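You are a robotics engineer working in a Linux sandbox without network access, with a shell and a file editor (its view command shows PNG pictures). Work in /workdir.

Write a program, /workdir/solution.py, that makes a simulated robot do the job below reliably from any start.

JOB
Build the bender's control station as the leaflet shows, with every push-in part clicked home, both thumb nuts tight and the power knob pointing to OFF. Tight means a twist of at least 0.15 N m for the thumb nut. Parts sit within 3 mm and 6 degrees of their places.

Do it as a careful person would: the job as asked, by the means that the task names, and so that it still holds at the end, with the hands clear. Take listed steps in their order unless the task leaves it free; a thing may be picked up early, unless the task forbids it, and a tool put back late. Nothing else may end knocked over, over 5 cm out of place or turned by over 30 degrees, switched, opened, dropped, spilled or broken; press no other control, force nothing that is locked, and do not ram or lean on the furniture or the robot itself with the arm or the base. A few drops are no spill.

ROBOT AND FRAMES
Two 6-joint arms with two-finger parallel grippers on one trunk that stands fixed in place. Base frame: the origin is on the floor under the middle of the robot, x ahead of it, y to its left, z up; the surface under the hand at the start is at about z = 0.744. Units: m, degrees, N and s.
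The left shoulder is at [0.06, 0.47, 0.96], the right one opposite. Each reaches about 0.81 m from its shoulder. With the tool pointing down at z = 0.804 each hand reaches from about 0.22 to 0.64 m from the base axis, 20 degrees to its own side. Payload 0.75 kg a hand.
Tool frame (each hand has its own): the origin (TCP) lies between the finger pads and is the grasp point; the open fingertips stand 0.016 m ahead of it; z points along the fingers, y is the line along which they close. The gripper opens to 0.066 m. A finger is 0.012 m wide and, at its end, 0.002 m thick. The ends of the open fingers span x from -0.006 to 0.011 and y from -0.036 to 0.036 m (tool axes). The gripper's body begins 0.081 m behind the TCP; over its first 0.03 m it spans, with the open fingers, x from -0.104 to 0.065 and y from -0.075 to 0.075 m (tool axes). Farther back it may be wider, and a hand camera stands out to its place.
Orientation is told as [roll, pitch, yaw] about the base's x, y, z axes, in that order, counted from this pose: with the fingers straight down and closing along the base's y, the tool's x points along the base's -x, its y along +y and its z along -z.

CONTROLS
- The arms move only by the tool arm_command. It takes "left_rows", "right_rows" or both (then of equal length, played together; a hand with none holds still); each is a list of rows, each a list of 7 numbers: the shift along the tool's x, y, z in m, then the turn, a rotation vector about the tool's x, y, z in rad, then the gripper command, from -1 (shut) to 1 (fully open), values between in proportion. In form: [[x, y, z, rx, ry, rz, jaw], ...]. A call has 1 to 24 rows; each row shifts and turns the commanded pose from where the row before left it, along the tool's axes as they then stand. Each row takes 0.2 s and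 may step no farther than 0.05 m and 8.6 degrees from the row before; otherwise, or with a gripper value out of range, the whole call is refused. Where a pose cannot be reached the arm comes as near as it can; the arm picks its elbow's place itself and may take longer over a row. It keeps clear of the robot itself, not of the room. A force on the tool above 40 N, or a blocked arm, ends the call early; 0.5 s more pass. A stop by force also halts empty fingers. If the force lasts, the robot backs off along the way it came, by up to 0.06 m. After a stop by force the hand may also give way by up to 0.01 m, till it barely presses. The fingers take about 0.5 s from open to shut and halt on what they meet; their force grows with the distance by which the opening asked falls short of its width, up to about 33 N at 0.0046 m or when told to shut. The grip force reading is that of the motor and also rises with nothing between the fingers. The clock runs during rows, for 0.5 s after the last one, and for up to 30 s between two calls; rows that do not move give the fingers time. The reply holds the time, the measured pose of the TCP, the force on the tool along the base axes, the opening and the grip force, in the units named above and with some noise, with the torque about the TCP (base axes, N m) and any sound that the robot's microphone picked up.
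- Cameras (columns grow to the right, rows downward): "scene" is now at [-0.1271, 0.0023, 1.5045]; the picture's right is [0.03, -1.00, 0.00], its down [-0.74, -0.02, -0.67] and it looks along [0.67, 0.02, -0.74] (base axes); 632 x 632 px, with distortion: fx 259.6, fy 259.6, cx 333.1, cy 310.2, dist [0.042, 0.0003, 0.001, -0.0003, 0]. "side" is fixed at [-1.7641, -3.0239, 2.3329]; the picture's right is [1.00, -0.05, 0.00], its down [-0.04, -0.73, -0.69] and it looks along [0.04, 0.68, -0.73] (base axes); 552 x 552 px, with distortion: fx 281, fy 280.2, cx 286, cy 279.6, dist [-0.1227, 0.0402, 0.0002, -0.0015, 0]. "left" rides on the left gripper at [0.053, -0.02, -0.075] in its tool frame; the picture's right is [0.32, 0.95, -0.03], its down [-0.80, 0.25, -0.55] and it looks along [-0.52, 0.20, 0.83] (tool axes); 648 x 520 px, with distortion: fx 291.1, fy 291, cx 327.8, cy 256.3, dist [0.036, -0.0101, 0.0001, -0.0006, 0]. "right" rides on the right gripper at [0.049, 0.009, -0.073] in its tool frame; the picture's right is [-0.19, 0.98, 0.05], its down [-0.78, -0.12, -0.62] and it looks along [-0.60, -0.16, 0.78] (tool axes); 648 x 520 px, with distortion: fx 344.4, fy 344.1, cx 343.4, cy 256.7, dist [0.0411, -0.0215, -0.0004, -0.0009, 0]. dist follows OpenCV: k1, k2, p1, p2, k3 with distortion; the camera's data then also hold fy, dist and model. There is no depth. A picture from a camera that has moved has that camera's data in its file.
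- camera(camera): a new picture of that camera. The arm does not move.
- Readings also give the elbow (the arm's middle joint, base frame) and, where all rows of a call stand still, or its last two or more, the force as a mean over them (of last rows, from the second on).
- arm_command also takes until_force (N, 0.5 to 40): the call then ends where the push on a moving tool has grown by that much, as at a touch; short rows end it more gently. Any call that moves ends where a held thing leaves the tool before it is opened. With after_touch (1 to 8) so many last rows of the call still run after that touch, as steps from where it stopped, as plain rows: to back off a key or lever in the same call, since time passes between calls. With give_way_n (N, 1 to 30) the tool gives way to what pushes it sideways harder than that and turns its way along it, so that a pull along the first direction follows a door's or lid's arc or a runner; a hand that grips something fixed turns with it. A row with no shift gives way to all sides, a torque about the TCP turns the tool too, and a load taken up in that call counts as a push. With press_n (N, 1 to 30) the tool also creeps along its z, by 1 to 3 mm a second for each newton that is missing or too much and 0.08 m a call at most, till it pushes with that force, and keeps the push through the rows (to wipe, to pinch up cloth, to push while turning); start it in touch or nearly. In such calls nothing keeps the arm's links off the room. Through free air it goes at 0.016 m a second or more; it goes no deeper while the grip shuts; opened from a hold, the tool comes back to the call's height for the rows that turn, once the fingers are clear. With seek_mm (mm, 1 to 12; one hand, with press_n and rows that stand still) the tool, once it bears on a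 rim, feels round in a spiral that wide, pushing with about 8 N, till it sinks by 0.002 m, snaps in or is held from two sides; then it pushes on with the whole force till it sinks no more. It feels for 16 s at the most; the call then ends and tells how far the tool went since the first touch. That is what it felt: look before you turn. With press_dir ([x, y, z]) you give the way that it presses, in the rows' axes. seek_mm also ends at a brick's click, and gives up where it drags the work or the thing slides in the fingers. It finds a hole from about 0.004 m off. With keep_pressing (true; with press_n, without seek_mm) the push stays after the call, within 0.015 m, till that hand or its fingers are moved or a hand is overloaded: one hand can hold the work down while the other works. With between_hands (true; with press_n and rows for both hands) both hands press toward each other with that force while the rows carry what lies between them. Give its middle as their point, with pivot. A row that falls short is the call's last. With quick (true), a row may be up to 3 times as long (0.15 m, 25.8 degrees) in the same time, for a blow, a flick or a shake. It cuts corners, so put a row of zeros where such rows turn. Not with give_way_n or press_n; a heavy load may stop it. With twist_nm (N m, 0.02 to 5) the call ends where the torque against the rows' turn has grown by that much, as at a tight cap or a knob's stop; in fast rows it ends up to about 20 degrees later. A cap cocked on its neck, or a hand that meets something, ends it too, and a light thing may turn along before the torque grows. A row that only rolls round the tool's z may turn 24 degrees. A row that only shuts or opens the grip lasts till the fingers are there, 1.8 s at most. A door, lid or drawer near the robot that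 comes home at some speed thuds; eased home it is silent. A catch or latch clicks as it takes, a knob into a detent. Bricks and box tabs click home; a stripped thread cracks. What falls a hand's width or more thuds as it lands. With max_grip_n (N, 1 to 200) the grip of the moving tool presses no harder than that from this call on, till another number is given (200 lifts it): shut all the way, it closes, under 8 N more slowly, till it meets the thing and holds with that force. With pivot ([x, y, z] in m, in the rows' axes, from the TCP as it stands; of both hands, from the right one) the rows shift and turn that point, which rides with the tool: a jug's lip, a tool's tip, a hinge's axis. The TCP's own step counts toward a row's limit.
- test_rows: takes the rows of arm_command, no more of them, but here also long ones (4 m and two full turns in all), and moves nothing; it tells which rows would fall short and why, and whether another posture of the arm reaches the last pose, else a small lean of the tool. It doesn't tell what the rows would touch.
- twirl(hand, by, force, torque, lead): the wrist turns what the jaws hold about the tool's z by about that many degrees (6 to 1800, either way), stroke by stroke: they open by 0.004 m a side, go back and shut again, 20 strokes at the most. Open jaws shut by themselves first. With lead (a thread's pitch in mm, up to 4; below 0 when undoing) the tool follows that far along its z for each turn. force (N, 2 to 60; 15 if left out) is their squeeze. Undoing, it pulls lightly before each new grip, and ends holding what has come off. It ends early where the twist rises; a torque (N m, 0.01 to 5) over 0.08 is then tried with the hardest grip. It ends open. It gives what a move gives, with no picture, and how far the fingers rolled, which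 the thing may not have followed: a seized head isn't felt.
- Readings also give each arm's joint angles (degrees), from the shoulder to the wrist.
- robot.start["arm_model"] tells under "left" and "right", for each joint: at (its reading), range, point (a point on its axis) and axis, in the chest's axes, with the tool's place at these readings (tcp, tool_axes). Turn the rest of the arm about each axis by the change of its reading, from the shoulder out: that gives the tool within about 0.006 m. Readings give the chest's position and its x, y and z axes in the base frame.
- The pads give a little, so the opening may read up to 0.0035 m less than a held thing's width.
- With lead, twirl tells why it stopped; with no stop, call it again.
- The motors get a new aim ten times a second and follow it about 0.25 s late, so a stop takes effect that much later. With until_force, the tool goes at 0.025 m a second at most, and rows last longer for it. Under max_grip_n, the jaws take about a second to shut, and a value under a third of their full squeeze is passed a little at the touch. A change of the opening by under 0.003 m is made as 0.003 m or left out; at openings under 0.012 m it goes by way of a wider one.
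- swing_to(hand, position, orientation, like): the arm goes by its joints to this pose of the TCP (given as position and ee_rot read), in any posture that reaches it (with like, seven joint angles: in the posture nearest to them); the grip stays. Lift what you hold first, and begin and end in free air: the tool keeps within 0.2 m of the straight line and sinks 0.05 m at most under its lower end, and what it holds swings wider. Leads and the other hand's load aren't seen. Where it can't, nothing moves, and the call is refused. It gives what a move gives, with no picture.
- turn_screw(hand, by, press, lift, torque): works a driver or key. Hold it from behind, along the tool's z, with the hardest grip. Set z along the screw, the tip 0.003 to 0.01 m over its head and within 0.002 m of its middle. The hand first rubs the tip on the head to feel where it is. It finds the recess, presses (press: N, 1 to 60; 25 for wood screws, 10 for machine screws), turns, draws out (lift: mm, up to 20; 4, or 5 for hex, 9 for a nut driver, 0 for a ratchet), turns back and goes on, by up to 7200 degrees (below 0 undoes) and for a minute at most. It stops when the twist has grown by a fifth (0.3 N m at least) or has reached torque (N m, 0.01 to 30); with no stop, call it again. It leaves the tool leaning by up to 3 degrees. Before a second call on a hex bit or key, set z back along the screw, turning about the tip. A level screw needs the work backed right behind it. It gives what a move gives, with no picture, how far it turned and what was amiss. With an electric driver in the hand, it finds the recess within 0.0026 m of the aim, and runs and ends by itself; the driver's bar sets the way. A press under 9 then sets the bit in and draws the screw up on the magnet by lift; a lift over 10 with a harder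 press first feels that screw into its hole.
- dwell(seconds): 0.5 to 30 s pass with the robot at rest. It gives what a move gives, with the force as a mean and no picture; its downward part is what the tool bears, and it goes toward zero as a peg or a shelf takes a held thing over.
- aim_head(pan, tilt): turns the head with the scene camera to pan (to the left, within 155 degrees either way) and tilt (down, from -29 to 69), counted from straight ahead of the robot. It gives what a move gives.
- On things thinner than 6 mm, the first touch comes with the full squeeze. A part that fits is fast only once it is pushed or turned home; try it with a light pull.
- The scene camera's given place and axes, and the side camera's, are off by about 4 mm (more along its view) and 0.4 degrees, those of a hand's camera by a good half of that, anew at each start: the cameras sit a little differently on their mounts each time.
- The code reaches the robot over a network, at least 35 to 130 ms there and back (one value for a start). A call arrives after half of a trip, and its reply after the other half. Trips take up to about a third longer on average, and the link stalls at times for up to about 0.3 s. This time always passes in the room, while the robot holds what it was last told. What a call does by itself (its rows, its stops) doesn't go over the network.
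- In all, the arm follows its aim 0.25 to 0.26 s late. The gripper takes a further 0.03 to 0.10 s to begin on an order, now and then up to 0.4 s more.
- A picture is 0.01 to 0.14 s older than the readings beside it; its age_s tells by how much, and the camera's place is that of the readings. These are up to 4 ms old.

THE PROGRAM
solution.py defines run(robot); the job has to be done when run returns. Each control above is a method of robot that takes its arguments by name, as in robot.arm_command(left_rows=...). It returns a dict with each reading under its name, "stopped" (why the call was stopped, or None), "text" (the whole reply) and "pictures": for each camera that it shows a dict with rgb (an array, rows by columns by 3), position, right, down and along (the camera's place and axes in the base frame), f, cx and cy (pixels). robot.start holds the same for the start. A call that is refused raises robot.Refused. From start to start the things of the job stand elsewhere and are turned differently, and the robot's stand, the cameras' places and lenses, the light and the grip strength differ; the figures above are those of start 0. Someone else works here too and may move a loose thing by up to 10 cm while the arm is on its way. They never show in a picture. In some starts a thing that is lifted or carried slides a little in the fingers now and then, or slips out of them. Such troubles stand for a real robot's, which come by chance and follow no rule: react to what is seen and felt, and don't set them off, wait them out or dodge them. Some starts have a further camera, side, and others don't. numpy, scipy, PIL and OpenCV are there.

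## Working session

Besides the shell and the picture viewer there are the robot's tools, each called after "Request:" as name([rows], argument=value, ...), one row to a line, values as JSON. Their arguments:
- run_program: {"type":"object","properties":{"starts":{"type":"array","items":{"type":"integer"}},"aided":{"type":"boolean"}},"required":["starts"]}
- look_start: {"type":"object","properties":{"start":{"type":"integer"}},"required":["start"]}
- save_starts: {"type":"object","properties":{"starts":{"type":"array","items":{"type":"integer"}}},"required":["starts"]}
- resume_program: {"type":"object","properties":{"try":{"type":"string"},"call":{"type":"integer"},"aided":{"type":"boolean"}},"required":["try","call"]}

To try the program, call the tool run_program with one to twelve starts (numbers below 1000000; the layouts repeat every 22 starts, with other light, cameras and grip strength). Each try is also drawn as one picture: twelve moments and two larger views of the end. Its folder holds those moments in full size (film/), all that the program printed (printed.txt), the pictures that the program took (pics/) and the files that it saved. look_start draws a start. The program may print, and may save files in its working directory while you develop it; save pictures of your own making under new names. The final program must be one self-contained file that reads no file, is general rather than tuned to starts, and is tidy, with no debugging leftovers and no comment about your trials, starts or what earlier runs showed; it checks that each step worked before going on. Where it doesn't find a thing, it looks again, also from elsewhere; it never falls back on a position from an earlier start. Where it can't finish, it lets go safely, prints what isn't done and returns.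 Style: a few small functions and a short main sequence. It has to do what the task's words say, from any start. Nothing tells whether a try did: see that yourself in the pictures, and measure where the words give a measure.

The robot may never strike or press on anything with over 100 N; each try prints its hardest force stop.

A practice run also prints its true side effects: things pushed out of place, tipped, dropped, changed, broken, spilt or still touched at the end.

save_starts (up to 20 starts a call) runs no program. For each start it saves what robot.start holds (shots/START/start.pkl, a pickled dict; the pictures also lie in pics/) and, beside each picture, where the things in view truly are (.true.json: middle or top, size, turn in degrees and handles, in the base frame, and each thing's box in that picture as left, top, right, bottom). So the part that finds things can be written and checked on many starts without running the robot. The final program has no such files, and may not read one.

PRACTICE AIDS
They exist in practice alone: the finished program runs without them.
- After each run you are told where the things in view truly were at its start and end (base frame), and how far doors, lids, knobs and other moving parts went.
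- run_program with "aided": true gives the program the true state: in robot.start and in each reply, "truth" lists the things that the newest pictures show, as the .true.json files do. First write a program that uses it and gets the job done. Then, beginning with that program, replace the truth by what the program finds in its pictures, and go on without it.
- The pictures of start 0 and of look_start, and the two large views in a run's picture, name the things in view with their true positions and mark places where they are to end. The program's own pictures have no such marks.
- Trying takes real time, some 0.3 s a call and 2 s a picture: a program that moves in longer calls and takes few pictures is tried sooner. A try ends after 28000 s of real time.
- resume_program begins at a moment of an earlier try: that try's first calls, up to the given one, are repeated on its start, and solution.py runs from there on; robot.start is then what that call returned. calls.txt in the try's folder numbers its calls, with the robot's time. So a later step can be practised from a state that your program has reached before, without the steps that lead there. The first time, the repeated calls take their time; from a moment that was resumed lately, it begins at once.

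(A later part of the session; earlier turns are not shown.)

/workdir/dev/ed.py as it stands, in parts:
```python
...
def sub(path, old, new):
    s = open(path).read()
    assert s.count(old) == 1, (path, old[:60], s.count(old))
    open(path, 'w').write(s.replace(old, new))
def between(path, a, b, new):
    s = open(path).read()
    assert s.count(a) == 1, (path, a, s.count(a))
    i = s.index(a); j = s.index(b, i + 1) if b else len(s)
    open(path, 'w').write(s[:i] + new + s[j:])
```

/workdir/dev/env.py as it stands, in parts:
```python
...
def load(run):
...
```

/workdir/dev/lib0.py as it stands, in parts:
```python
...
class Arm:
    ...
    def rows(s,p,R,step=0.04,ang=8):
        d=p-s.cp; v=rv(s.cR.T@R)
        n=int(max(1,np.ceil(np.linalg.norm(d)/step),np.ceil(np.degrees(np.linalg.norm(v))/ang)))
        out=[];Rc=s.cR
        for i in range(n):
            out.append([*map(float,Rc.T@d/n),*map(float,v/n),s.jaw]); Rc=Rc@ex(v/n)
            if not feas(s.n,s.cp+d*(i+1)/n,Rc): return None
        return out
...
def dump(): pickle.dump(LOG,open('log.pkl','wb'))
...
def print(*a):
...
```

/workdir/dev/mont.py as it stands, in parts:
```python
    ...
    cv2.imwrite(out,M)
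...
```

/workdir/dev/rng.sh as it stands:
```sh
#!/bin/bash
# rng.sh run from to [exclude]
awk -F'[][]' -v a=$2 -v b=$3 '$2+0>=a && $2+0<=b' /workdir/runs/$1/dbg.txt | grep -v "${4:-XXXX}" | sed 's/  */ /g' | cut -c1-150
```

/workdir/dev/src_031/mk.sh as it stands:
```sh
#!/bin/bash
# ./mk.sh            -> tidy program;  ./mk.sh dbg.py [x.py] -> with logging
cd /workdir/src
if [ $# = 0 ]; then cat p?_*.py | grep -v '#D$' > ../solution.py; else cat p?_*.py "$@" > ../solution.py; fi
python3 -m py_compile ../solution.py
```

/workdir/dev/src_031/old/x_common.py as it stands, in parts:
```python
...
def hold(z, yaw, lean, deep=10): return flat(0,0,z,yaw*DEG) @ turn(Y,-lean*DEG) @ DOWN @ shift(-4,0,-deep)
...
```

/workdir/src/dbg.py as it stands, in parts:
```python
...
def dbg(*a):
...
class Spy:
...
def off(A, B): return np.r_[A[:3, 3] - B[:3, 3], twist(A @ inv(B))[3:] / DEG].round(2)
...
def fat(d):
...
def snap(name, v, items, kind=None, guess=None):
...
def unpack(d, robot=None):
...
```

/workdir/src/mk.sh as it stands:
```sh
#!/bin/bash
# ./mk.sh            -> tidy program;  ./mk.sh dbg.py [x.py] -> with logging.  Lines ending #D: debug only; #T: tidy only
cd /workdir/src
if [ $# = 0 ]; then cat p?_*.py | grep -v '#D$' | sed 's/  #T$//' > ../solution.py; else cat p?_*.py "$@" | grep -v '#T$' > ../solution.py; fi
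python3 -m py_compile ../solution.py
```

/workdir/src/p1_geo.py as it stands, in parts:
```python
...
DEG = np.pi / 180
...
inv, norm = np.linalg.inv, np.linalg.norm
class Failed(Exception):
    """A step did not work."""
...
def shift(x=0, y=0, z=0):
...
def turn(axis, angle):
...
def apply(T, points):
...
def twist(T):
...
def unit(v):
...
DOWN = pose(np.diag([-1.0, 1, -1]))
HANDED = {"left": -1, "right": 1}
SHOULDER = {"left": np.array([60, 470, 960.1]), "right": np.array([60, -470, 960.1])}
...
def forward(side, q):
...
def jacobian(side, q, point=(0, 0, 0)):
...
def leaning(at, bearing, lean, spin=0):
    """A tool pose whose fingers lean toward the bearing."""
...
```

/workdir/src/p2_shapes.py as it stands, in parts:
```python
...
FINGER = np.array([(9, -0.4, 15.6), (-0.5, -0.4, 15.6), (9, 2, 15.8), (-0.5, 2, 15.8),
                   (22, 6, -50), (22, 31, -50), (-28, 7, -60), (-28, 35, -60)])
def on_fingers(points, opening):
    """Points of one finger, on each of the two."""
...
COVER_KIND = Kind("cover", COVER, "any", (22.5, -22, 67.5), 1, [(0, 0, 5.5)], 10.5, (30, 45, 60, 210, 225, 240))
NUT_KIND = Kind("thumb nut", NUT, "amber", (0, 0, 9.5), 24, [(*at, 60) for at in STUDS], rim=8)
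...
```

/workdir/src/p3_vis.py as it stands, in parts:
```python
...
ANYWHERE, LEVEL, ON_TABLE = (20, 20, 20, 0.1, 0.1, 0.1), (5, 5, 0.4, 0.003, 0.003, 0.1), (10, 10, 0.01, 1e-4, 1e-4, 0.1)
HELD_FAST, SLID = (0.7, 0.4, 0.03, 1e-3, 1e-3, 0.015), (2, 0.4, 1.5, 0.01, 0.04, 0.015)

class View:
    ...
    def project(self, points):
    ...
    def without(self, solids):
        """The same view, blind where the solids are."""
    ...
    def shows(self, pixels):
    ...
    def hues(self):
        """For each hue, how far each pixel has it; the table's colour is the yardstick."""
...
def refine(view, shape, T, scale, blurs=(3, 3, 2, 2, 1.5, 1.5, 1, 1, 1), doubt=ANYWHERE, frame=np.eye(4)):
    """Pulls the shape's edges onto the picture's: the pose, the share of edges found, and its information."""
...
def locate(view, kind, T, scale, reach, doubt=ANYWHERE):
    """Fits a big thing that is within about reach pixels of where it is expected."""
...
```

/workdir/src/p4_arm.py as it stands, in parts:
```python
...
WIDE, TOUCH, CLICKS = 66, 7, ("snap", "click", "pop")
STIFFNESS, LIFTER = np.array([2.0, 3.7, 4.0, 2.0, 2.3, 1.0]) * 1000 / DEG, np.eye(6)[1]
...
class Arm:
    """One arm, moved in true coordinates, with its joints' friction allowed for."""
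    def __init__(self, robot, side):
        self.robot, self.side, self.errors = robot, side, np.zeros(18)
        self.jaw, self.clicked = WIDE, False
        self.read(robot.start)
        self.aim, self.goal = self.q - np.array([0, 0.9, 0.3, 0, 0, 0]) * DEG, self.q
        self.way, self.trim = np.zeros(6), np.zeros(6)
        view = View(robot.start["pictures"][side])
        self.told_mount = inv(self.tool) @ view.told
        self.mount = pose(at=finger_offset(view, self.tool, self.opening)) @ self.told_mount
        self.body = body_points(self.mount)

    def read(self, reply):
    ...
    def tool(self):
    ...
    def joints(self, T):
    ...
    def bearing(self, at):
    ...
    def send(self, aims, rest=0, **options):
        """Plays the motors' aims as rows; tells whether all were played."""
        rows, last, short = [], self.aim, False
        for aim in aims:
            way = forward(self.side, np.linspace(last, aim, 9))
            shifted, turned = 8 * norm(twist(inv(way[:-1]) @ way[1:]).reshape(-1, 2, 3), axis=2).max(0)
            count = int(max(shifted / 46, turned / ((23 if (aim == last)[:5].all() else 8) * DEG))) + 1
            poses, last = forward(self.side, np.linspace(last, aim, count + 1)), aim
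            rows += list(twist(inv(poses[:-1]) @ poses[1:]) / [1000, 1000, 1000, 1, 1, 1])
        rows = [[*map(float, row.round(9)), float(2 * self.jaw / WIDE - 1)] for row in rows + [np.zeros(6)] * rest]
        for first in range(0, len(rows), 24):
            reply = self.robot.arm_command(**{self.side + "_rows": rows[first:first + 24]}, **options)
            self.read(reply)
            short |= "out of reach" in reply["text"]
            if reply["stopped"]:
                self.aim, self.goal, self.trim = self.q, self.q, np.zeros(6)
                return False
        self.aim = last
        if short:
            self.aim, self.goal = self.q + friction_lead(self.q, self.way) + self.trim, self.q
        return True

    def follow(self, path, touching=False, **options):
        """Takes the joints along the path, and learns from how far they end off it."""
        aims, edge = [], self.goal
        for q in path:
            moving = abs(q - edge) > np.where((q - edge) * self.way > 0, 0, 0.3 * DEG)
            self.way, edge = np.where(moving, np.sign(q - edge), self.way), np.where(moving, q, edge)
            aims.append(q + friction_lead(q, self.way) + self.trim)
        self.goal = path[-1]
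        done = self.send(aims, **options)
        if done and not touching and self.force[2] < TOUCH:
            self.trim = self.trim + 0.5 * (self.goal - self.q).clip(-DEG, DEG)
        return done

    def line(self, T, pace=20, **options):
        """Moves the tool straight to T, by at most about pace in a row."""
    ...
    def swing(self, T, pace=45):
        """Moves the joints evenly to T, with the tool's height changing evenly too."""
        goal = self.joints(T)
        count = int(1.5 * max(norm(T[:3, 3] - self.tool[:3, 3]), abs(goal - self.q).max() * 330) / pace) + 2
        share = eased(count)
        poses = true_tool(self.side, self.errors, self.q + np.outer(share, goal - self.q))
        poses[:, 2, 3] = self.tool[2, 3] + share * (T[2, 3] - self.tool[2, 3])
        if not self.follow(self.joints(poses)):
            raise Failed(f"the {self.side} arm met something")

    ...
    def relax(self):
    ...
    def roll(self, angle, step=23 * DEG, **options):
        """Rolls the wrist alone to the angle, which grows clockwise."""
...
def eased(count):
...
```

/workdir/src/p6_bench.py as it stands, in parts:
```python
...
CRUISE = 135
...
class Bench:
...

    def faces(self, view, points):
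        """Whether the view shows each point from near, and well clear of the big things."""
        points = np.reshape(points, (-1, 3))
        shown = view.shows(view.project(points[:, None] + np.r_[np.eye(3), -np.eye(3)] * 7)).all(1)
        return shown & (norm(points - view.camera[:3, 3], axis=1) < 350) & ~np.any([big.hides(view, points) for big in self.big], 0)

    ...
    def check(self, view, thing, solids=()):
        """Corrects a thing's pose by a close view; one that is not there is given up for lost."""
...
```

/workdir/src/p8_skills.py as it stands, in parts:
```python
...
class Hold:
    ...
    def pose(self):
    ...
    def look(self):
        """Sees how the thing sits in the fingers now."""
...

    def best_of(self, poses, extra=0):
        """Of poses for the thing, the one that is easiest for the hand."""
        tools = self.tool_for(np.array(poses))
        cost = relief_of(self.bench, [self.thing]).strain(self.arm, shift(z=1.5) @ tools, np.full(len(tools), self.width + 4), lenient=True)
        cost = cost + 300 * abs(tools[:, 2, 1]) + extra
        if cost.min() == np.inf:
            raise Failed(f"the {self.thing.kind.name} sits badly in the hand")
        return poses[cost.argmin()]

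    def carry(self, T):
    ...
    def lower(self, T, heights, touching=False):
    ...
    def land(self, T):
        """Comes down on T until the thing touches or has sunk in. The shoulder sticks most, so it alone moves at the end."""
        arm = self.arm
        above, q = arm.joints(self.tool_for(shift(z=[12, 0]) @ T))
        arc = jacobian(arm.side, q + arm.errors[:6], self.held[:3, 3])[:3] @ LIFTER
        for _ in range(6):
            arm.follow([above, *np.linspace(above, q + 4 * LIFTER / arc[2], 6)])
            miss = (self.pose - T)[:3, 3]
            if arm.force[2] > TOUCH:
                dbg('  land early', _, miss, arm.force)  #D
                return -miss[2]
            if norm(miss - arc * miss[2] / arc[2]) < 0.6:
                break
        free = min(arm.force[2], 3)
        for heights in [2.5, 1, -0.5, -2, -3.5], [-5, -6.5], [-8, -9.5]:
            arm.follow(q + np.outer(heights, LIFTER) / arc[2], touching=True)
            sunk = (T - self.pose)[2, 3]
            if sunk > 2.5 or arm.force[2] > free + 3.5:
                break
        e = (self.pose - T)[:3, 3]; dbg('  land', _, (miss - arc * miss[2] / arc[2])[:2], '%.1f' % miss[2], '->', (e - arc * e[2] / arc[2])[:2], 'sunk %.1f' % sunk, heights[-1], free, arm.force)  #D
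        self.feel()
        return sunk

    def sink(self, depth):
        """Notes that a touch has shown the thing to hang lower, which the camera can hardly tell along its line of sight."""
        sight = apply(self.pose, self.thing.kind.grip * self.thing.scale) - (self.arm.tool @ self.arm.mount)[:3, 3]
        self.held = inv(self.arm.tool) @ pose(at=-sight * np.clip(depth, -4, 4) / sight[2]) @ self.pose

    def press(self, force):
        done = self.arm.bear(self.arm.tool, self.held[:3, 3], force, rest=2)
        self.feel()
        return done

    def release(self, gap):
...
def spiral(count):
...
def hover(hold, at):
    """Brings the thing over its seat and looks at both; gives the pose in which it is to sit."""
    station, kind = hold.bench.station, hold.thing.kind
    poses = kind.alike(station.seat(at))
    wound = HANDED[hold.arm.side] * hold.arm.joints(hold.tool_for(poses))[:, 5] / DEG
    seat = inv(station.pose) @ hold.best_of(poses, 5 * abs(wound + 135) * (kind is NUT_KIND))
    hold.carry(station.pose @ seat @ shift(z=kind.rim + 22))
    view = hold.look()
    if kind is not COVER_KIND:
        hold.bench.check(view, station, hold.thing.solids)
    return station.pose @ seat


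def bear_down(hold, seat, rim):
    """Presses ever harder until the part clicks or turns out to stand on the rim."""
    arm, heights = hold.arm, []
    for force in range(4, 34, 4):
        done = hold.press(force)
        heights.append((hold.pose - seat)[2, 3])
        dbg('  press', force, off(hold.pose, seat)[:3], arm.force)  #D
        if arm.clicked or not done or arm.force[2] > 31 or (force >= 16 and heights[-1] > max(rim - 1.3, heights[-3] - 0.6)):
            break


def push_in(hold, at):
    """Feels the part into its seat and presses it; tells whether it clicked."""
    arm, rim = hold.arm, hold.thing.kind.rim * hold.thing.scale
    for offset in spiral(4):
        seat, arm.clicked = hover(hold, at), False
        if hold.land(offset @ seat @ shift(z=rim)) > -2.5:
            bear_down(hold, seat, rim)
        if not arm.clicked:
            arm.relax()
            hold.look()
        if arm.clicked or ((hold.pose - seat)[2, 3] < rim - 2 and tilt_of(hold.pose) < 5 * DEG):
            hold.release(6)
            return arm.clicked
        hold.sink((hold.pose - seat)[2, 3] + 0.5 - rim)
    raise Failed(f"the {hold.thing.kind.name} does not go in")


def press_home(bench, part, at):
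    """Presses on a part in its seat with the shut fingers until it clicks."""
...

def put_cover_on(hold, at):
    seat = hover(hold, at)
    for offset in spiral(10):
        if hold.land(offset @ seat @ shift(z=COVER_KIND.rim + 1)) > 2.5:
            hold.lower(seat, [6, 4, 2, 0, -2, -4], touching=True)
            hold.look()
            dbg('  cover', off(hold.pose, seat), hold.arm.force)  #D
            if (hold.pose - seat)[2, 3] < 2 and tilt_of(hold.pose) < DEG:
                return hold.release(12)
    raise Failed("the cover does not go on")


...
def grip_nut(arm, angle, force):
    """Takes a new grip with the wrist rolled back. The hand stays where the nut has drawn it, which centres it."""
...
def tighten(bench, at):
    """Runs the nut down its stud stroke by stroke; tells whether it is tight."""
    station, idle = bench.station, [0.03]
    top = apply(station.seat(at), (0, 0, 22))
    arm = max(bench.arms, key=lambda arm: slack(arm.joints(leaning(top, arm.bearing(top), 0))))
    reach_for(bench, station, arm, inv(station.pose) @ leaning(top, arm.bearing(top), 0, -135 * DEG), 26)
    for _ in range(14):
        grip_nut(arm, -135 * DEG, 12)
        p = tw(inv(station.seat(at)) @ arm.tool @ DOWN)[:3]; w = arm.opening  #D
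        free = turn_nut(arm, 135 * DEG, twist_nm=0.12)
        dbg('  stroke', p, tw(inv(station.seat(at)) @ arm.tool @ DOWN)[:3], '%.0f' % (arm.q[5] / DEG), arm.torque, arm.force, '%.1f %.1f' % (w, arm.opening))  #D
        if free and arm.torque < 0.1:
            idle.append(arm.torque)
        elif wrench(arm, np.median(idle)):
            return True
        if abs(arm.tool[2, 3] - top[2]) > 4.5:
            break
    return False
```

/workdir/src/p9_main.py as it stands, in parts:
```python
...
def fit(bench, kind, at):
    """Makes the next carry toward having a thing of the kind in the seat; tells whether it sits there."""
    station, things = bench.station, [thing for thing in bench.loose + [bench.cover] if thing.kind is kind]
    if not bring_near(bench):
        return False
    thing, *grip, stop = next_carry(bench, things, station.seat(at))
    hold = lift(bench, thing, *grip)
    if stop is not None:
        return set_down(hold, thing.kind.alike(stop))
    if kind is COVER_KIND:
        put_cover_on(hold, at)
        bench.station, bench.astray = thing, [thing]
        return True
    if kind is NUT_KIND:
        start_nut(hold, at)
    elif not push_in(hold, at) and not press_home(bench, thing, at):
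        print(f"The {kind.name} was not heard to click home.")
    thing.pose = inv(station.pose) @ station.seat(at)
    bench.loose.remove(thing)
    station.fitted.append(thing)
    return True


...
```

```bash
cd /workdir/runs; ls 035_start76/film | head -30 | tr '\n' ' '; grep leaflet 035_start76/dbg.txt 035_start75/dbg.txt; grep -h "grip \[" 035_*/dbg.txt | sed 's/[][]/ /g' | awk '{f=sqrt($9*$9+$10*$10); e=sqrt($3*$3+$4*$4+$5*$5); if (f>6 || e>2.3 || $11>5) print}' | sed 's/  */ /g'; cd ../dev; python3 mont.py /workdir/v/a.png 2 0.7 ../runs/035_start76/d1045_check.jpg ../runs/035_start76/d1056_held.jpg ../runs/035_start75/d0930_check.jpg ../runs/035_start75/d0949_check.jpg
```

```text
00_0s.png 01_58s.png 02_117s.png 03_187s.png 04_298s.png 05_496s.png 06_686s.png 07_893s.png 08_1104s.png 09_1358s.png 10_1673s.png 11_2043s.png 035_start76/dbg.txt:[4] leaflet [688.87  -3.91 744.    -0.    -0.   -78.34] 1.10 0.89
035_start75/dbg.txt:[4] leaflet [773.54 -58.93 744.     0.    -0.   -99.22] 1.05 0.94
 267 grip 0.51 0.04 0.31 -0.18 0.01 0. -6.5 5.2 1.5 
 334 grip 0.16 -0.22 0.94 0.08 0.11 0.09 -7. -6. 1.3 
 451 grip 0.51 -0.39 -0.03 0.16 0.03 -0.07 -10. -4.4 1.6 
 541 grip 0.73 -0.91 -0.12 0.27 -0.01 0. -5.8 -4.5 1.9 
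 612 grip 0.31 -0.98 2.15 -0.03 0. -0.09 6. -1.2 7.9 
 956 grip 0.08 -0.83 -0.28 0.22 0.01 -0.03 -10. -1.6 1.6 
 420 grip -0.25 0.4 -0.07 0.03 0.2 0.04 -6.7 -6.1 0.7 
 451 grip 0.2 -0.35 0.12 0.04 0.07 0.07 -9.9 -4.5 0.9 
 540 grip 0.05 0.28 0.04 0.06 0.09 -0.12 -8.5 -6.5 1.7 
 791 grip 1.13 1.05 -2.18 -0.11 0.2 0.14 -0.2 -1.2 2.3 
 952 grip -0.95 0.12 -0.89 -0.02 -0.25 -0.14 -7. -3. 1.3 
 1053 grip 7.27 1.92 -5.69 -0.54 1.42 -0.46 -9.6 -4.5 0.7 
 338 grip -0.01 -0.01 0.12 -0.14 0.1 -0.14 -5.3 -4.2 0.7 
 374 grip -0.26 1.48 0.11 -0. -0.04 -0.05 -7.7 -5.8 1.4 
 445 grip 0.75 -0.34 0.68 0.01 0.1 -0.01 -6.3 -4.3 1. 
 791 grip -0.11 0.24 0.77 0.13 -0.35 -0.16 -5.5 -3.5 0.6 
 226 grip -0.23 0.27 -0.72 0.01 -0.07 -0.25 -8.5 -5.9 0.2 
 257 grip -0.36 0.67 -0.08 -0.1 -0.33 -0.09 -7.8 -5.7 1.2 
 446 grip -0.79 -0.07 0.48 0.13 0.09 0.02 -6.2 -2.1 0.9 
 474 grip 0.4 -0.22 0.56 -0.01 -0.16 0.09 -7.6 -3.9 2.1 
 703 grip 0.3 -0.15 0.13 0.18 0.21 0.14 -6.6 -7.7 1.1 
 845 grip 1.76 -0.87 -1.35 0.34 0.34 -0.16 -9.8 -3.6 1.1 
 879 grip 0.43 -0.87 0.34 0.02 -0. -0.18 -7.1 -2.6 1.5 
 911 grip -0.8 0.91 1.49 -0.21 -0.14 -0.03 -6. -5. 1.8 
 2879 grip 0.14 -0.04 0.07 -0. -0.1 -0.1 -6.7 4.8 1.8 
 3122 grip -0.21 0.36 -0.42 0.05 -0.11 -0.02 -6.5 -2.3 1.4 
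 3152 grip 0.23 0.01 0.9 0.25 -0.27 -0.18 -6.3 -2.4 0.8 
 3208 grip -0.04 0.82 -0.75 -0.07 0.13 -0.09 -5.9 -1.7 1.2 
 3245 grip -0.46 -0.42 -0.28 -0.06 -0.03 -0.04 -7.5 3.2 0.9 
 3434 grip -1.23 -0.44 1.29 0. -0.12 -0.05 -5.6 -4.4 2.2 
 3686 grip 0.74 0.45 1.07 0. 0.2 -0.28 -5.8 -2.5 0.9 
 204 grip -0.54 1.67 0.97 -0.2 -0.11 -0.18 -4.8 5.9 2.4 
 264 grip 0.78 -0.28 -0.56 -0.09 0.21 0.16 -7.4 -2.2 1.1 
 328 grip 2.23 0.86 -3. -0.23 0.55 0.13 2.7 0.7 1.5 
 359 grip -0.63 0.71 0.98 -0.23 -0.1 -0.21 -8.1 -4.3 1.8 
 273 grip -0.25 -0.87 -0.07 0.34 -0.02 0.29 -5.8 -5.4 1.8 
 304 grip 0.14 0.31 -0.2 0.01 -0.05 -0.07 -7.7 -4.2 1.5 
 411 grip 0.56 -0.11 0.89 -0.14 0.04 0.37 -5.8 -4.7 1.6 
 446 grip 0.58 -0.65 -0.15 0.03 0.2 0.02 -9.3 6.4 1.7 
 517 grip -0.71 -0.21 -0.95 -0.18 -0.03 0.02 -7.8 -0.7 2.3 
 576 grip -0.81 0.12 0.27 -0.2 -0.16 -0.01 -9. -5.6 1.7 
 860 grip 0.2 0.1 -0.05 -0.06 0.04 -0.23 -6.4 -6.7 1.6 
 1107 grip 4.26 1.13 -1.59 0.15 0.51 -0.05 -9. -5.4 2.6 
 265 grip -0.64 1.27 -0.05 -0.29 -0.14 -0.39 -5.3 -5.2 1.9 
 322 grip -0.2 -0.17 -0.22 0.04 0. -0.07 -8.3 -3.3 2.8 
 477 grip 0.35 -0.26 -0.12 0.03 0.05 0. -9.5 -6.1 0.7 
 511 grip -0.83 0.52 0.31 0.06 -0.01 -0.1 -8. -6. 1.4 
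 568 grip 0.79 0.23 0.2 -0.09 0.04 -0.06 -6. 5.7 2.3 
 599 grip 1.3 0.74 0.88 -0.27 0.37 -0.15 -4.7 4.8 0.8 
 869 grip -0.53 -1.13 0.49 0.19 0.01 0.11 -8.7 -8. 0.8 
 1038 grip -0.37 -0.08 1.91 0.12 -0.17 0.13 -5.9 -3.9 0.4 
 1175 grip 0.43 -0.18 0.33 -0.12 -0.01 -0. -10. -4.3 2.4 
```

View /workdir/v/a.png

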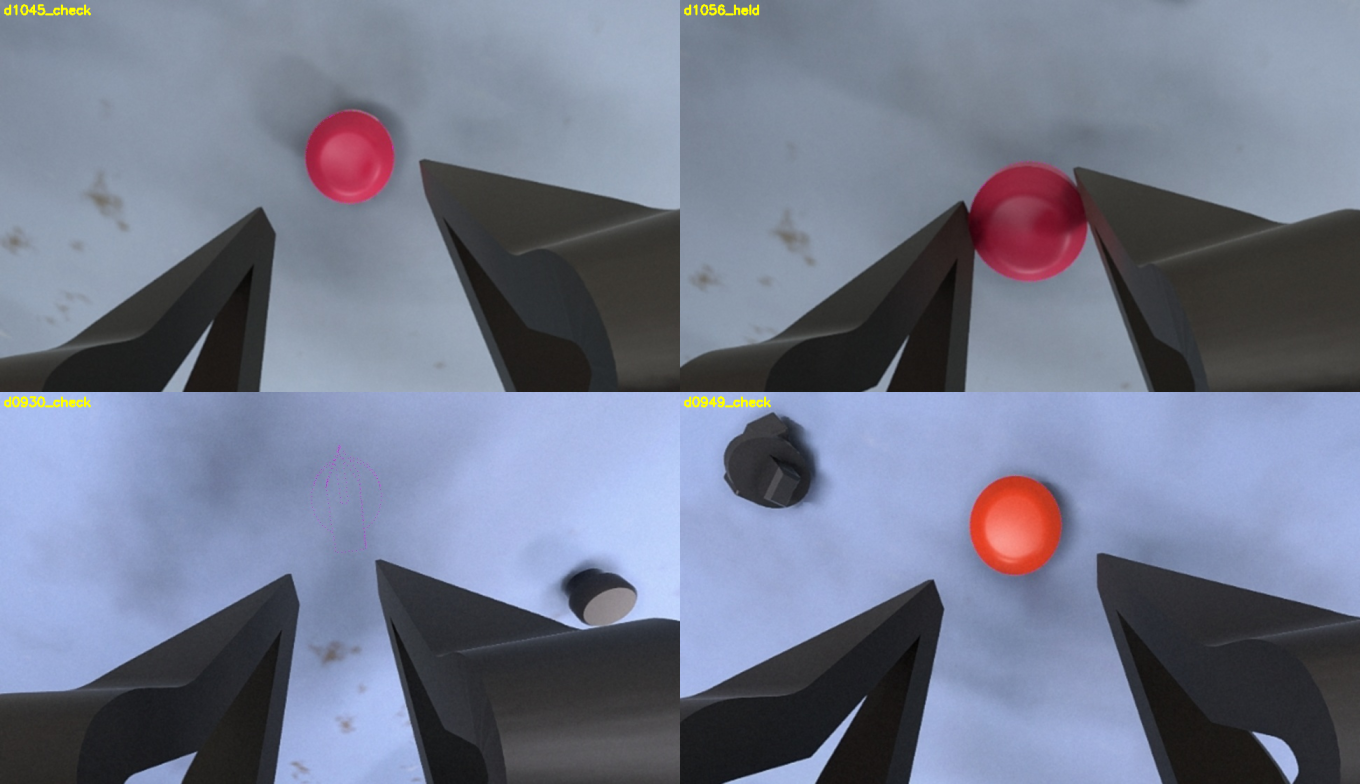

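```bash
cd /workdir/src; cat > x1.py <<'E'
def run(robot):
    arm = Arm(robot, 'right')
    def sync():
        T = forward(arm.side, arm.aim)
        r = robot.swing_to(hand=arm.side, position=list(T[:3, 3] / 1000), orientation=list(Rotation.from_matrix((T @ inv(DOWN))[:3, :3]).as_euler('xyz', degrees=True)))
        arm.read(r); print('sync', r['time'], (arm.q - arm.aim) / DEG, r['right_joint angles'], [l for l in r['text'].split('\n') if not l.startswith(('time', 'left', 'right', 'chest', 'head'))])
        arm.send([], rest=3); print('   rest', (arm.q - arm.aim) / DEG)
    def tour():
        for at, spin in ((300, -100, 900), 0), ((600, -400, 900), 2), ((330, -500, 900), -1):
            arm.trim *= 0; arm.swing(leaning(at, 0, 0.2, spin)); arm.trim *= 0; arm.line(shift(z=-30) @ leaning(at, 0, 0.2, spin), 5)
            print('  tour', (arm.q - arm.goal) / DEG)
    tour(); sync(); tour()
    arm.aim = arm.aim + np.array([0, 0, 0, 0, 0, 2]) * DEG
    tour(); sync(); tour()
    arm.swing(leaning((330, -100, 900), 0, 0, 0)); arm.roll(165 * DEG); sync(); arm.roll(-165 * DEG); sync(); tour()
E
./mk.sh dbg.py x1.py
```

```text
(no output)
```

Request:
run_program(starts=[0])

```text
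start 0: the program ran to its end; ended at 162 s after 51 calls; force stops 0; side effects: none; picture: runs/036_start0/film.png
truly, at the start (base frame, m): control station base middle [0.535, 0.02, 0.782], turned -100.0 degrees; control station cover middle [0.572, 0.31, 0.781], turned -77.0 degrees; plug-in relay middle [0.423, -0.074, 0.766], turned 150.0 degrees; plug-in relay middle [0.51, -0.259, 0.766], turned 177.0 degrees; fuse carrier middle [0.555, -0.175, 0.761], turned -172.0 degrees; fuse carrier middle [0.51, -0.219, 0.761], turned -66.0 degrees; fuse carrier middle [0.557, -0.279, 0.761], turned -58.0 degrees; green contact block middle [0.575, -0.219, 0.764], turned 93.0 degrees; green contact block middle [0.626, -0.146, 0.764], turned -6.0 degrees; red contact block middle [0.343, -0.209, 0.764], turned -94.0 degrees; green button cap middle [0.388, -0.387, 0.756], turned -99.0 degrees; black button cap middle [0.373, 0.239, 0.756], turned -118.0 degrees; stop button cap middle [0.515, -0.318, 0.761], turned -78.0 degrees; power knob middle [0.352, 0.365, 0.76], turned -80.0 degrees; pilot bulb middle [0.292, 0.3, 0.755], turned -44.0 degrees; lamp lens middle [0.583, -0.344, 0.757], turned -76.0 degrees
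truly, at the end (base frame, m): control station base middle [0.535, 0.02, 0.782], turned -100.0 degrees; control station cover middle [0.572, 0.31, 0.781], turned -77.0 degrees; plug-in relay middle [0.423, -0.074, 0.766], turned 150.0 degrees; plug-in relay middle [0.51, -0.259, 0.766], turned 177.0 degrees; fuse carrier middle [0.555, -0.175, 0.761], turned -172.0 degrees; fuse carrier middle [0.51, -0.219, 0.761], turned -66.0 degrees; fuse carrier middle [0.557, -0.279, 0.761], turned -58.0 degrees; green contact block middle [0.575, -0.219, 0.764], turned 93.0 degrees; green contact block middle [0.626, -0.146, 0.764], turned -6.0 degrees; red contact block middle [0.343, -0.209, 0.764], turned -94.0 degrees; green button cap middle [0.388, -0.387, 0.756], turned -99.0 degrees; black button cap middle [0.373, 0.239, 0.756], turned -118.0 degrees; stop button cap middle [0.515, -0.318, 0.761], turned -78.0 degrees; power knob middle [0.352, 0.365, 0.76], turned -80.0 degrees; pilot bulb middle [0.292, 0.3, 0.755], turned -44.0 degrees; lamp lens middle [0.583, -0.344, 0.757], turned -76.0 degrees
  tour [-0.08  0.   -0.48  0.22  0.32 -0.09]
  tour [-0.13 -0.23 -0.09  0.05  0.1   0.  ]
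  tour [-0.15  0.13 -0.47  0.03  0.23 -0.24]
sync 25.3 [-0.07  0.18 -0.3  -0.08  0.4  -0.09] [-7.5, -9.5, 0.0, 141.0, 2.4, 37.0, -66.7] []
   rest [-0.07  0.18 -0.3  -0.08  0.4  -0.09]
  tour [-0.14 -0.16 -0.2   0.04  0.02 -0.12]
  tour [-0.04 -0.17 -0.15  0.23 -0.01  0.04]
  tour [-0.16  0.   -0.4  -0.1   0.18  0.06]
  tour [ 1.55 -1.17  2.27 -0.27 -1.26  0.11]
  tour [ 1.   -0.36  0.29  0.05 -0.29 -0.96]
  tour [-0.23  0.35 -0.51  0.36 -0.13 -2.46]
sync 84.7 [-0.08  0.4  -0.28  0.02  0.02 -0.18] [-7.6, -9.2, 0.0, 141.0, 2.6, 36.7, -67.0] []
   rest [-0.08  0.4  -0.28  0.02  0.02 -0.18]
  tour [-0.06  0.07 -0.52  0.14  0.45 -0.22]
  tour [-0.03 -0.13 -0.29  0.11  0.02  0.31]
  tour [-0.05 -0.13 -0.15  0.07 -0.11  0.16]
sync 123.1 [-0.24  0.66  0.38  0.04  0.06 -0.51] [53.8, 24.8, 0.0, 86.5, -0.1, 69.0, 164.5] []
   rest [-0.24  0.66  0.38  0.04  0.06 -0.51]
sync 128.7 [-0.11  0.59  0.28  0.14  0.16 -0.02] [53.9, 24.8, 0.0, 86.4, -0.1, 69.2, -165.1] []
   rest [-0.11  0.59  0.28  0.14  0.16 -0.02]
  tour [-0.03 -0.07 -0.28  0.25  0.09 -0.14]
  tour [-0.   -0.01 -0.22  0.21  0.05 -0.03]
  tour [-0.1  -0.22 -0.28  0.06  0.25 -0.09]
```

```bash
cd /workdir/runs; ../dev/rng.sh 035_start79 3055 3102 "=====" | cut -c1-120; for d in 035*; do echo $d $(grep -A1 "heard: snap" $d/dbg.txt | grep press | sed 's/[][]/ /g' | awk '{printf "%s/%.0f/%.1f ", $3,$9,$6}'); done; grep "cand.*bulb\|search" 035_start79/dbg.txt | sed 's/  */ /g' | tail -5
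```

```text
[3055] check fuse carrier 0.88 [0.77 0.91 0. 0. 0. 2.5 ]
[3060] grip [ 0.25 0.76 0.1 0.08 -0.03 -0.15] [ 1. -0.5 1.3]
[3061] gripped 25.4 of 26.3 [ 0.15 0.9 1.11 -0.03 0.06 -0.15] N 32.9
[3063] held fuse carrier 0.64 0.67 [-0.15 -0.12 0.35] [-1.02 -0.06 1.66 -0.11 0.33 0.26] 25.4
[3068] held fuse carrier 0.66 0.68 [ 0.05 -0.14 0.43] [-0.21 -0.12 0.44 -0.17 -0.02 0.37] 25.4
[3068] check base 0.66 [ 0.17 -0.66 0.45 0.27 -0.06 0.05]
[3077] land 5 [-0.38 -1.38] 7.2 -> [-0.01 -2.77] sunk -0.8 -9.5 1.7 [-3.2 4.7 7.5]
[3078] press 4 [-0.37 -6.63 8.22] [-1.78 5.04 4.29]
[3079] press 8 [ 0.03 -9.35 8.36] [-3.93 9.12 9.06]
[3080] press 12 [ -0.09 -10.5 8.14] [-2.47 8.82 15.95]
[3081] press 16 [ 0.12 -12.01 7.59] [-4.31 10.13 19.01]
[3082] press 20 [ -2.53 -12.06 -0.82] [-2.41 6.23 17.85]
[3083] press 24 [ -2.49 -12.36 -0.85] [-4.54 12.95 26.63]
[3084] press 28 [ -2.87 -12.4 -0.8 ] [-5.17 13.51 30.48]
[3085] press 32 [ -2.82 -12.37 -0.79] [-1.17 6.67 33.93]
[3087] held fuse carrier 0.49 0.51 [-0.83 -0.09 0.17] [-0.39 -0.08 -1.95 -0.05 -1.85 0.15] 25.4
[3100] top 6 [-0.1 1.92 -6.41] [-3.05 -4.75 1.13]
[3101] top 9 [ -1.48 1.22 -15.28] [-3.02 -4.49 1.1 ]
[3102] top 12 [ -4.06 2.53 -24.36] [-2.17 -1.68 3.58]
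035_start75 16/17/0.4 20/19/0.6 20/22/0.3 24/21/-0.3 20/15/1.2 20/20/0.5 20/19/1.5 20/20/1.3 20/18/0.4 12/12/1.2
035_start76 20/20/0.4 16/17/0.9 20/23/1.6 16/18/0.7 16/21/-0.2 12/17/-0.4 16/24/0.2 12/18/0.4 20/23/0.9 16/17/0.8 12/16/-0.2 16/20/0.7 12/17/0.2
035_start77 20/18/-0.6 20/19/-0.3 16/22/0.5 16/18/0.2 20/20/-1.1 16/19/2.5 16/22/-0.0 12/19/0.6 16/20/-0.5 24/23/1.0 16/22/0.1 12/14/0.1 16/18/0.8 24/22/0.2
035_start78 24/30/1.3 20/26/0.4 16/16/1.7 20/19/-1.6 20/18/1.1 8/13/0.1 20/24/0.7 16/15/2.9 12/19/-0.6 8/19/1.3 12/17/0.8 12/16/0.9 16/21/1.0
035_start79 20/20/0.3 20/21/-1.1 20/21/-0.1 20/19/-0.8 16/19/0.0 16/20/-1.0 20/22/-0.9 16/17/-0.1 16/18/0.7 16/16/0.9 16/19/0.6 12/17/1.0 16/20/0.3
035_start80 20/27/3.5 16/19/0.8 16/16/0.4 20/19/-0.0 20/20/-0.4 12/16/0.6
035_start84 24/21/1.1 24/20/-0.0 20/18/-1.1 24/20/0.0 24/20/0.1 16/18/0.8 20/18/1.0 24/27/1.2 24/22/-0.5 20/25/0.8 12/22/0.3 20/22/0.8 12/20/0.4 8/13/0.9
035_start85 24/20/-0.1 20/19/0.2 16/17/0.5 16/15/-0.1 16/17/0.1 12/15/-0.6 16/23/0.8 24/23/-0.1 16/18/0.8 16/17/0.9 16/24/1.0 16/12/1.0 8/15/1.3
[2552] search 113 views ['pilot bulb']
[2688] search 63 views ['pilot bulb']
[2769] search 101 views ['pilot bulb']
[2819] search 122 views ['pilot bulb']
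[2819] cand 0.45 pilot bulb [ 364. -355. 745.] tilt 0 9 True
```

```bash
cd /workdir/dev; cat > e1.py <<'E'
from ed import *
between('p4_arm.py','        rows, last, short = [], self.aim, False','        for aim in aims:','        rows, last = [], self.aim\n')
between('p4_arm.py','        for first in range(0, len(rows), 24):','    def follow(self','''        self.aim = last
        for first in range(0, len(rows), 24):
            reply = self.robot.arm_command(**{self.side + "_rows": rows[first:first + 24]}, **options)
            self.read(reply)
            self.adrift |= bool(reply["stopped"]) or "out of reach" in reply["text"]
            if reply["stopped"]:
                self.aim = self.goal = self.q
                return False
        return True

    def anchor(self):
        """Sets the motors' aim outright. Rows only add to it, and after a stop or a shortfall it is not known exactly."""
        T = forward(self.side, self.aim) @ DOWN
        angles = Rotation.from_matrix(T[:3, :3]).as_euler("xyz", degrees=True)
        with suppress(self.robot.Refused):
            self.read(self.robot.swing_to(hand=self.side, position=(T[:3, 3] / 1000).tolist(), orientation=angles.tolist()))
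            self.adrift, self.trim = False, np.zeros(6)

''')
sub('p4_arm.py','''        goal = self.joints(T)
        count''','''        if self.adrift:
            self.anchor()
        goal = self.joints(T)
        count''')
sub('p4_arm.py','self.jaw, self.clicked = WIDE, False','self.jaw, self.clicked, self.adrift = WIDE, False, True')
sub('p4_arm.py','self.trim = self.trim + 0.5 * (self.goal - self.q).clip(-DEG, DEG)','self.trim = (self.trim + 0.5 * (self.goal - self.q)).clip(-DEG, DEG)')
E
python3 e1.py; cd ../src; cat > x1.py <<'E'
def run(robot):
    robot = Spy(robot); out = []
    for side in 'right', 'left':
        arm = Arm(robot, side); g = HANDED[side]
        for at, spin, lean in ((360, -50 * g, 880), 0.5, 0), ((300, -70 * g, 880), -1, 0.2), ((350, -30 * g, 880), 2, 0.3):
            T = leaning(at, arm.bearing(at), lean, spin)
            for variant in 0, 1, 2:
                arm.swing(shift(30, -100 * g, 80) @ T @ turn(Z, .3)); arm.swing(shift(z=70) @ T); arm.line(shift(z=22) @ T)
                above, q = arm.joints(shift(z=[12, 0]) @ T); J = jacobian(side, q, (0, 0, 35))[:3]; arc = J @ LIFTER
                if variant: above = q + np.array([.4, -1.3, -.8, .5, 1, .5]) * DEG
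                for k in range(6):
                    path = np.linspace(above, q + 4 * LIFTER / arc[2], 6) if variant < 2 else above + np.outer(eased(10), q + 4 * LIFTER / arc[2] - above)
                    arm.follow([above] * (1 + 2 * (variant > 0)) + list(path)); out.append((variant, k, arm.q - arm.goal, arm.trim, J))
                arm.follow(q + np.outer([2.5, 1, -.5, -2, -3.5], LIFTER) / arc[2], touching=True); out.append((variant, 6, arm.q - arm.goal, arm.trim, J))
        arm.swing(leaning(SHOULDER[arm.side] + (225, 0, 50), 0, 0))
    pickle.dump(out, open('out.pkl', 'wb'))
E
./mk.sh dbg.py x1.py
```

```text
(no output)
```

Request:
run_program(starts=[79])

```text
start 79: the program ran to its end; ended at 430 s after 187 calls; force stops 0; side effects: none; picture: runs/037_start79/film.png
truly, at the start (base frame, m): control station base middle [0.559, -0.007, 0.769], turned -88.0 degrees; control station cover middle [0.61, 0.307, 0.768], turned -98.0 degrees; plug-in relay middle [0.454, -0.459, 0.755], turned 159.0 degrees; plug-in relay middle [0.351, -0.267, 0.755], turned -166.0 degrees; fuse carrier middle [0.455, -0.319, 0.749], turned 83.0 degrees; fuse carrier middle [0.488, -0.258, 0.749], turned -50.0 degrees; fuse carrier middle [0.47, 0.299, 0.749], turned 156.0 degrees; green contact block middle [0.609, -0.272, 0.752], turned 88.0 degrees; green contact block middle [0.623, -0.223, 0.752], turned -8.0 degrees; red contact block middle [0.642, -0.342, 0.752], turned -41.0 degrees; green button cap middle [0.339, -0.421, 0.745], turned -129.0 degrees; black button cap middle [0.489, -0.157, 0.745], turned -97.0 degrees; stop button cap middle [0.542, -0.231, 0.749], turned -103.0 degrees; power knob middle [0.361, -0.102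, 0.748], turned -97.0 degrees; pilot bulb middle [0.363, -0.354, 0.744], turned -83.0 degrees; lamp lens middle [0.425, 0.314, 0.746], turned -88.0 degrees
truly, at the end (base frame, m): control station base middle [0.559, -0.007, 0.769], turned -88.0 degrees; control station cover middle [0.61, 0.307, 0.768], turned -98.0 degrees; plug-in relay middle [0.454, -0.459, 0.755], turned 159.0 degrees; plug-in relay middle [0.351, -0.267, 0.755], turned -166.0 degrees; fuse carrier middle [0.455, -0.319, 0.749], turned 83.0 degrees; fuse carrier middle [0.488, -0.258, 0.749], turned -50.0 degrees; fuse carrier middle [0.47, 0.299, 0.749], turned 156.0 degrees; green contact block middle [0.609, -0.272, 0.752], turned 88.0 degrees; green contact block middle [0.623, -0.223, 0.752], turned -8.0 degrees; red contact block middle [0.642, -0.342, 0.752], turned -41.0 degrees; green button cap middle [0.339, -0.421, 0.745], turned -129.0 degrees; black button cap middle [0.489, -0.157, 0.745], turned -97.0 degrees; stop button cap middle [0.542, -0.231, 0.749], turned -103.0 degrees; power knob middle [0.361, -0.102, 0.748], turned -97.0 degrees; pilot bulb middle [0.363, -0.354, 0.744], turned -83.0 degrees; lamp lens middle [0.425, 0.314, 0.746], turned -88.0 degrees
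```

```bash
cd /workdir/dev; cat > t13.py <<'E'
exec(open('/workdir/dev/env.py').read())
out=pickle.load(open(f'/workdir/runs/{sys.argv[1]}/out.pkl','rb'))
def lat(e,J): m=J@e; a=J[:,1]; return (m-a*m[2]/a[2])[:2]
for v in sorted({o[0] for o in out}):
    print('variant',v,'rms lateral by round',np.array([np.sqrt(np.mean([lat(e,J)@lat(e,J) for vv,kk,e,t,J in out if vv==v and kk==k])) for k in range(7)]), 'joint sd',np.std([e for vv,kk,e,t,J in out if vv==v and 1<kk<6],0)/DEG)
    E=np.array([e for vv,kk,e,t,J in out if vv==v]).reshape(-1,7,6)/DEG
    print('  change in final descent',(E[:,6]-E[:,5]).mean(0),(E[:,6]-E[:,5]).std(0))
    for j in 0,2,4: print('  j',j,E[0,:,j],E[4,:,j])
E
python3 t13.py 037_start79
```

```text
variant 0 rms lateral by round [0.62 0.85 0.57 0.9  0.55 0.5  0.8 ] joint sd [0.06 0.1  0.2  0.16 0.21 0.2 ]
  change in final descent [-0.01 -0.21  0.25  0.11 -0.31 -0.05] [0.04 0.33 0.13 0.09 0.18 0.1 ]
  j 0 [ 0.1   0.11  0.12  0.11  0.1  -0.1  -0.1 ] [ 0.08  0.06  0.07  0.04  0.03  0.06 -0.03]
  j 2 [-0.27 -0.31  0.04  0.36  0.01  0.13  0.42] [-0.43 -0.34  0.17  0.01 -0.03 -0.08  0.45]
  j 4 [ 0.2   0.18 -0.14 -0.27  0.05 -0.06 -0.21] [ 0.67  0.33 -0.28  0.05 -0.    0.12 -0.52]
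variant 1 rms lateral by round [1.39 0.68 0.68 0.67 0.67 0.73 1.21] joint sd [0.08 0.08 0.15 0.14 0.14 0.2 ]
  change in final descent [-0.02 -0.01  0.32 -0.13 -0.34  0.02] [0.04 0.13 0.21 0.13 0.1  0.23]
  j 0 [ 0.07  0.11  0.04 -0.13 -0.04  0.08 -0.02] [ 0.06 -0.02 -0.08  0.07  0.02 -0.04 -0.06]
  j 2 [ 0.26  0.03  0.01 -0.15  0.32 -0.27  0.38] [-0.06 -0.12 -0.15  0.1  -0.1  -0.17  0.1 ]
  j 4 [-0.38 -0.04 -0.02  0.04 -0.22  0.31 -0.15] [-0.23  0.13 -0.01 -0.08  0.05  0.04 -0.17]
variant 2 rms lateral by round [1.12 0.69 0.43 0.9  0.92 0.72 1.59] joint sd [0.09 0.08 0.17 0.14 0.17 0.24]
  change in final descent [-0.07  0.04  0.11 -0.22 -0.1   0.04] [0.08 0.12 0.11 0.24 0.12 0.24]
  j 0 [ 0.02  0.05  0.02  0.12 -0.09  0.02 -0.11] [-0.01  0.03 -0.03 -0.11  0.02 -0.03 -0.11]
  j 2 [ 0.29 -0.09 -0.14 -0.15  0.31 -0.22  0.07] [ 0.16  0.18  0.15 -0.34  0.18  0.12  0.11]
  j 4 [-0.4   0.09  0.18  0.03 -0.21  0.09 -0.15] [-0.39 -0.22 -0.28  0.41 -0.2  -0.11 -0.09]
```

```bash
cd /workdir/dev; cat > e1.py <<'E'
from ed import *
sub('p3_vis.py','(2, 0.4, 1.5, 0.01, 0.04, 0.015)','(2, 0.4, 1.5, 0.004, 0.004, 0.015)\nNEARLY, EXACTLY = (1.5, 1.5, 1.5, 0.004, 0.004, 0.004), (0.15, 0.15, 0.03, 1e-3, 1e-3, 1e-3)')
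sub('p6_bench.py','''    def faces(self''','''    def watch(self, hold):
        """A picture from the side, by the free hand, of a thing that is held over the station."""
        arm, at, station = self.arms[hold.arm is self.arms[0]], hold.pose[:3, 3], self.station
        toward = turn(Z, arm.bearing(at))[:3, 0]
        x, y, _ = at - toward * (212 + max(170 * hold.arm.tool[:3, 2] @ toward, 0))
        self.out, arm.jaw = list(self.arms), WIDE
        arm.swing(leaning((x, y, self.cal.table + CRUISE), arm.bearing(at), 20 * DEG))
        view = arm.look().without(apply(hold.arm.tool, on_fingers(FINGER, hold.arm.opening)))
        seen = locate(view.without(station.fittings + hold.thing.solids), station.kind, station.pose, station.scale, 8, NEARLY)
        dbg(' watch %.2f' % seen[1], off(seen[0], station.pose))  #D
        view.camera = station.pose @ inv(seen[0]) @ view.camera
        return view

    def faces(self''')
sub('p8_skills.py','''    def best_of(self''','''    def gauge(self):
        """Sees the station and the thing. One camera hardly tells how low and how straight it hangs, so the other hand looks too."""
        thing, near, fits = self.thing, self.look(), []
        self.bench.check(near, self.bench.station, thing.solids)
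        side = self.bench.watch(self)
        grip = pose(near.tool[:3, :3], apply(thing.pose, thing.kind.grip * thing.scale))
        for depth, pitch in product(np.arange(-6, 6.1, 0.75), range(-16, 17, 4)):
            T = pose(at=unit((grip - near.camera)[:3, 3]) * depth) @ grip @ turn(Y, pitch * DEG) @ inv(grip) @ thing.pose
            T, score, _ = refine(near, thing.kind.shape, T, thing.scale, (3, 2, 1.5), HELD_FAST, near.tool)
            score += 2 * refine(side, thing.kind.shape, T, thing.scale, (1, 1), EXACTLY)[1]
            fits.append((score - abs(pitch) / 60 - abs(depth) / 100, T))
        was = thing.pose  #D
        thing.pose = max(fits, key=lambda fit: fit[0])[1]
        self.held = inv(near.tool) @ thing.pose
        dbg(' gauge', off(inv(near.tool) @ thing.pose, inv(near.tool) @ was)[[0, 2, 4]], '%.2f' % max(f[0] for f in fits)); snap('watch', side, [(thing.kind.shape, thing.pose, thing.scale), (self.bench.station.kind.shape, self.bench.station.pose, thing.scale)], thing.kind.name, was)  #D

    def best_of(self''')
between('p8_skills.py','    def sink(self','    def press(self','')
sub('p8_skills.py','''        for _ in range(6):
            arm.follow([above,''','''        self.lower(T, [24, 22, 20, 18])
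        for _ in range(5):
            arm.follow([above,''')
sub('p8_skills.py','arc[2]) < 0.6:','arc[2]) < 0.7:')
sub('p8_skills.py','''    hold.carry(station.pose @ seat @ shift(z=kind.rim + 22))
    view = hold.look()
    if kind is not COVER_KIND:
        hold.bench.check(view, station, hold.thing.solids)
''','''    hold.carry(station.pose @ seat @ shift(z=kind.rim + 26))
    if kind is COVER_KIND:
        hold.look()
    else:
        hold.gauge()
''')
between('p8_skills.py','def bear_down(','def put_cover_on(','''def bear_down(hold, seat, rim):
    """Presses ever harder until the part clicks, or turns out to be on the rim; tells whether it is home."""
    arm, heights = hold.arm, []
    for force in range(4, 37, 4):
        done = hold.press(force)
        *aside, height = (hold.pose - seat)[:3, 3]
        heights.append(height)
        dbg('  press', force, off(hold.pose, seat)[:3], arm.force)  #D
        missed = height > rim - 1.5 and (norm(aside) > 3.5 or (force >= 16 and height > heights[-3] - 0.6))
        if arm.clicked or missed or not done or arm.force[2] > 32:
            break
    if arm.clicked or height > 2.5:
        return arm.clicked
    arm.relax()
    hold.gauge()
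    return norm(twist(inv(seat) @ hold.pose) / (3, 3, 1, 0.1, 0.1, 0.1)) < 1


def push_in(hold, at):
    """Feels the part into its seat and presses it home."""
    rim = hold.thing.kind.rim * hold.thing.scale
    for offset in spiral(6):
        seat, hold.arm.clicked = hover(hold, at), False
        if hold.land(offset @ seat @ shift(z=rim)) > -2.5 and bear_down(hold, seat, rim):
            return hold.release(6)
    raise Failed(f"the {hold.thing.kind.name} does not go in")


''')
sub('p8_skills.py','grip_nut(arm, -135 * DEG, 12)','grip_nut(arm, -135 * DEG, 24)')
between('p9_main.py','    if kind is NUT_KIND:\n        start_nut','    thing.pose = inv(station','    (start_nut if kind is NUT_KIND else push_in)(hold, at)\n')
E
python3 e1.py; cat t6.py; ls ../runs/035_start79/search* ../runs/035_start80/search* | head -70 | xargs -n1 basename | tr '\n' ' '; cat > t14.py <<'E'
exec(open('/workdir/dev/env.py').read())
rows=[]
for run,n,at,hue in (('035_start79',293,(364,-355,745),'white'),('035_start80',622,(300,-52,768),'green')):
    d,V=pickle.load(open(f'/workdir/runs/{run}/search{n}.pkl','rb')); b=unpack(d); V=[fat(v) for v in V]
    V=[v for v in V if v.shows(v.project(at)) and norm(v.camera[:3,3]-at)<330][:7]
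    a=[];h=[]
    for v in V:
        c=tuple(map(float,v.project(at)))
        a.append(cv2.resize(cv2.getRectSubPix(v.rgb[...,::-1].copy(),(100,100),c),None,fx=2,fy=2))
        h.append(cv2.resize(cv2.getRectSubPix(np.uint8(np.dstack([v.hues[hue]]*3)*255),(100,100),c),None,fx=2,fy=2))
    rows+=[np.hstack(x+[x[0]*0]*(7-len(x))) for x in (a,h)]
cv2.imwrite('/workdir/v/a.png',np.vstack(rows))
E
python3 t14.py
```

```text
exec(open('/workdir/dev/env.py').read())
import resource
for r in sys.argv[1:]:
    d,V=pickle.load(open(sorted(glob.glob(f'/workdir/runs/{r}/search*.pkl'))[0],'rb')); b=unpack(d); V=[fat(v) for v in V]; L=[]
    dbg=lambda *a: L.append(a)
    t=time.time(); b.recognise(V,.5); print(r,len(V),'views',len(b.loose),'parts','%.0f s'%(time.time()-t),'peak MB',resource.getrusage(0).ru_maxrss//1024)
    print('; '.join(f"{a[0][7:]} {a[1]} n{a[4]}"+(' '+a[3] if a[3]!='tilt 0' else '')+('' if a[5] else f' EXTRA {a[2]}') for a in L))
search1014.pkl search1059.pkl search1197.pkl search1264.pkl search1314.pkl search1450.pkl search1517.pkl search1564.pkl search1706.pkl search177.pkl search1772.pkl search1814.pkl search1947.pkl search2007.pkl search2057.pkl search2190.pkl search2264.pkl search2307.pkl search242.pkl search2444.pkl search2512.pkl search2552.pkl search2688.pkl search2769.pkl search2819.pkl search293.pkl search415.pkl search483.pkl search531.pkl search657.pkl search731.pkl search797.pkl search929.pkl search1025.pkl search1030.pkl search1129.pkl search1187.pkl search1226.pkl search1231.pkl search1332.pkl search1387.pkl search1424.pkl search1430.pkl search1524.pkl search1580.pkl search1623.pkl search1628.pkl search170.pkl search1723.pkl search1782.pkl search1818.pkl search1823.pkl search1917.pkl search1973.pkl search2015.pkl search2020.pkl search2121.pkl search2170.pkl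 search2207.pkl search2213.pkl search2313.pkl search2362.pkl search2402.pkl search2408.pkl search2503.pkl search2558.pkl search2597.pkl search2603.pkl search2704.pkl search2750.pkl 
```

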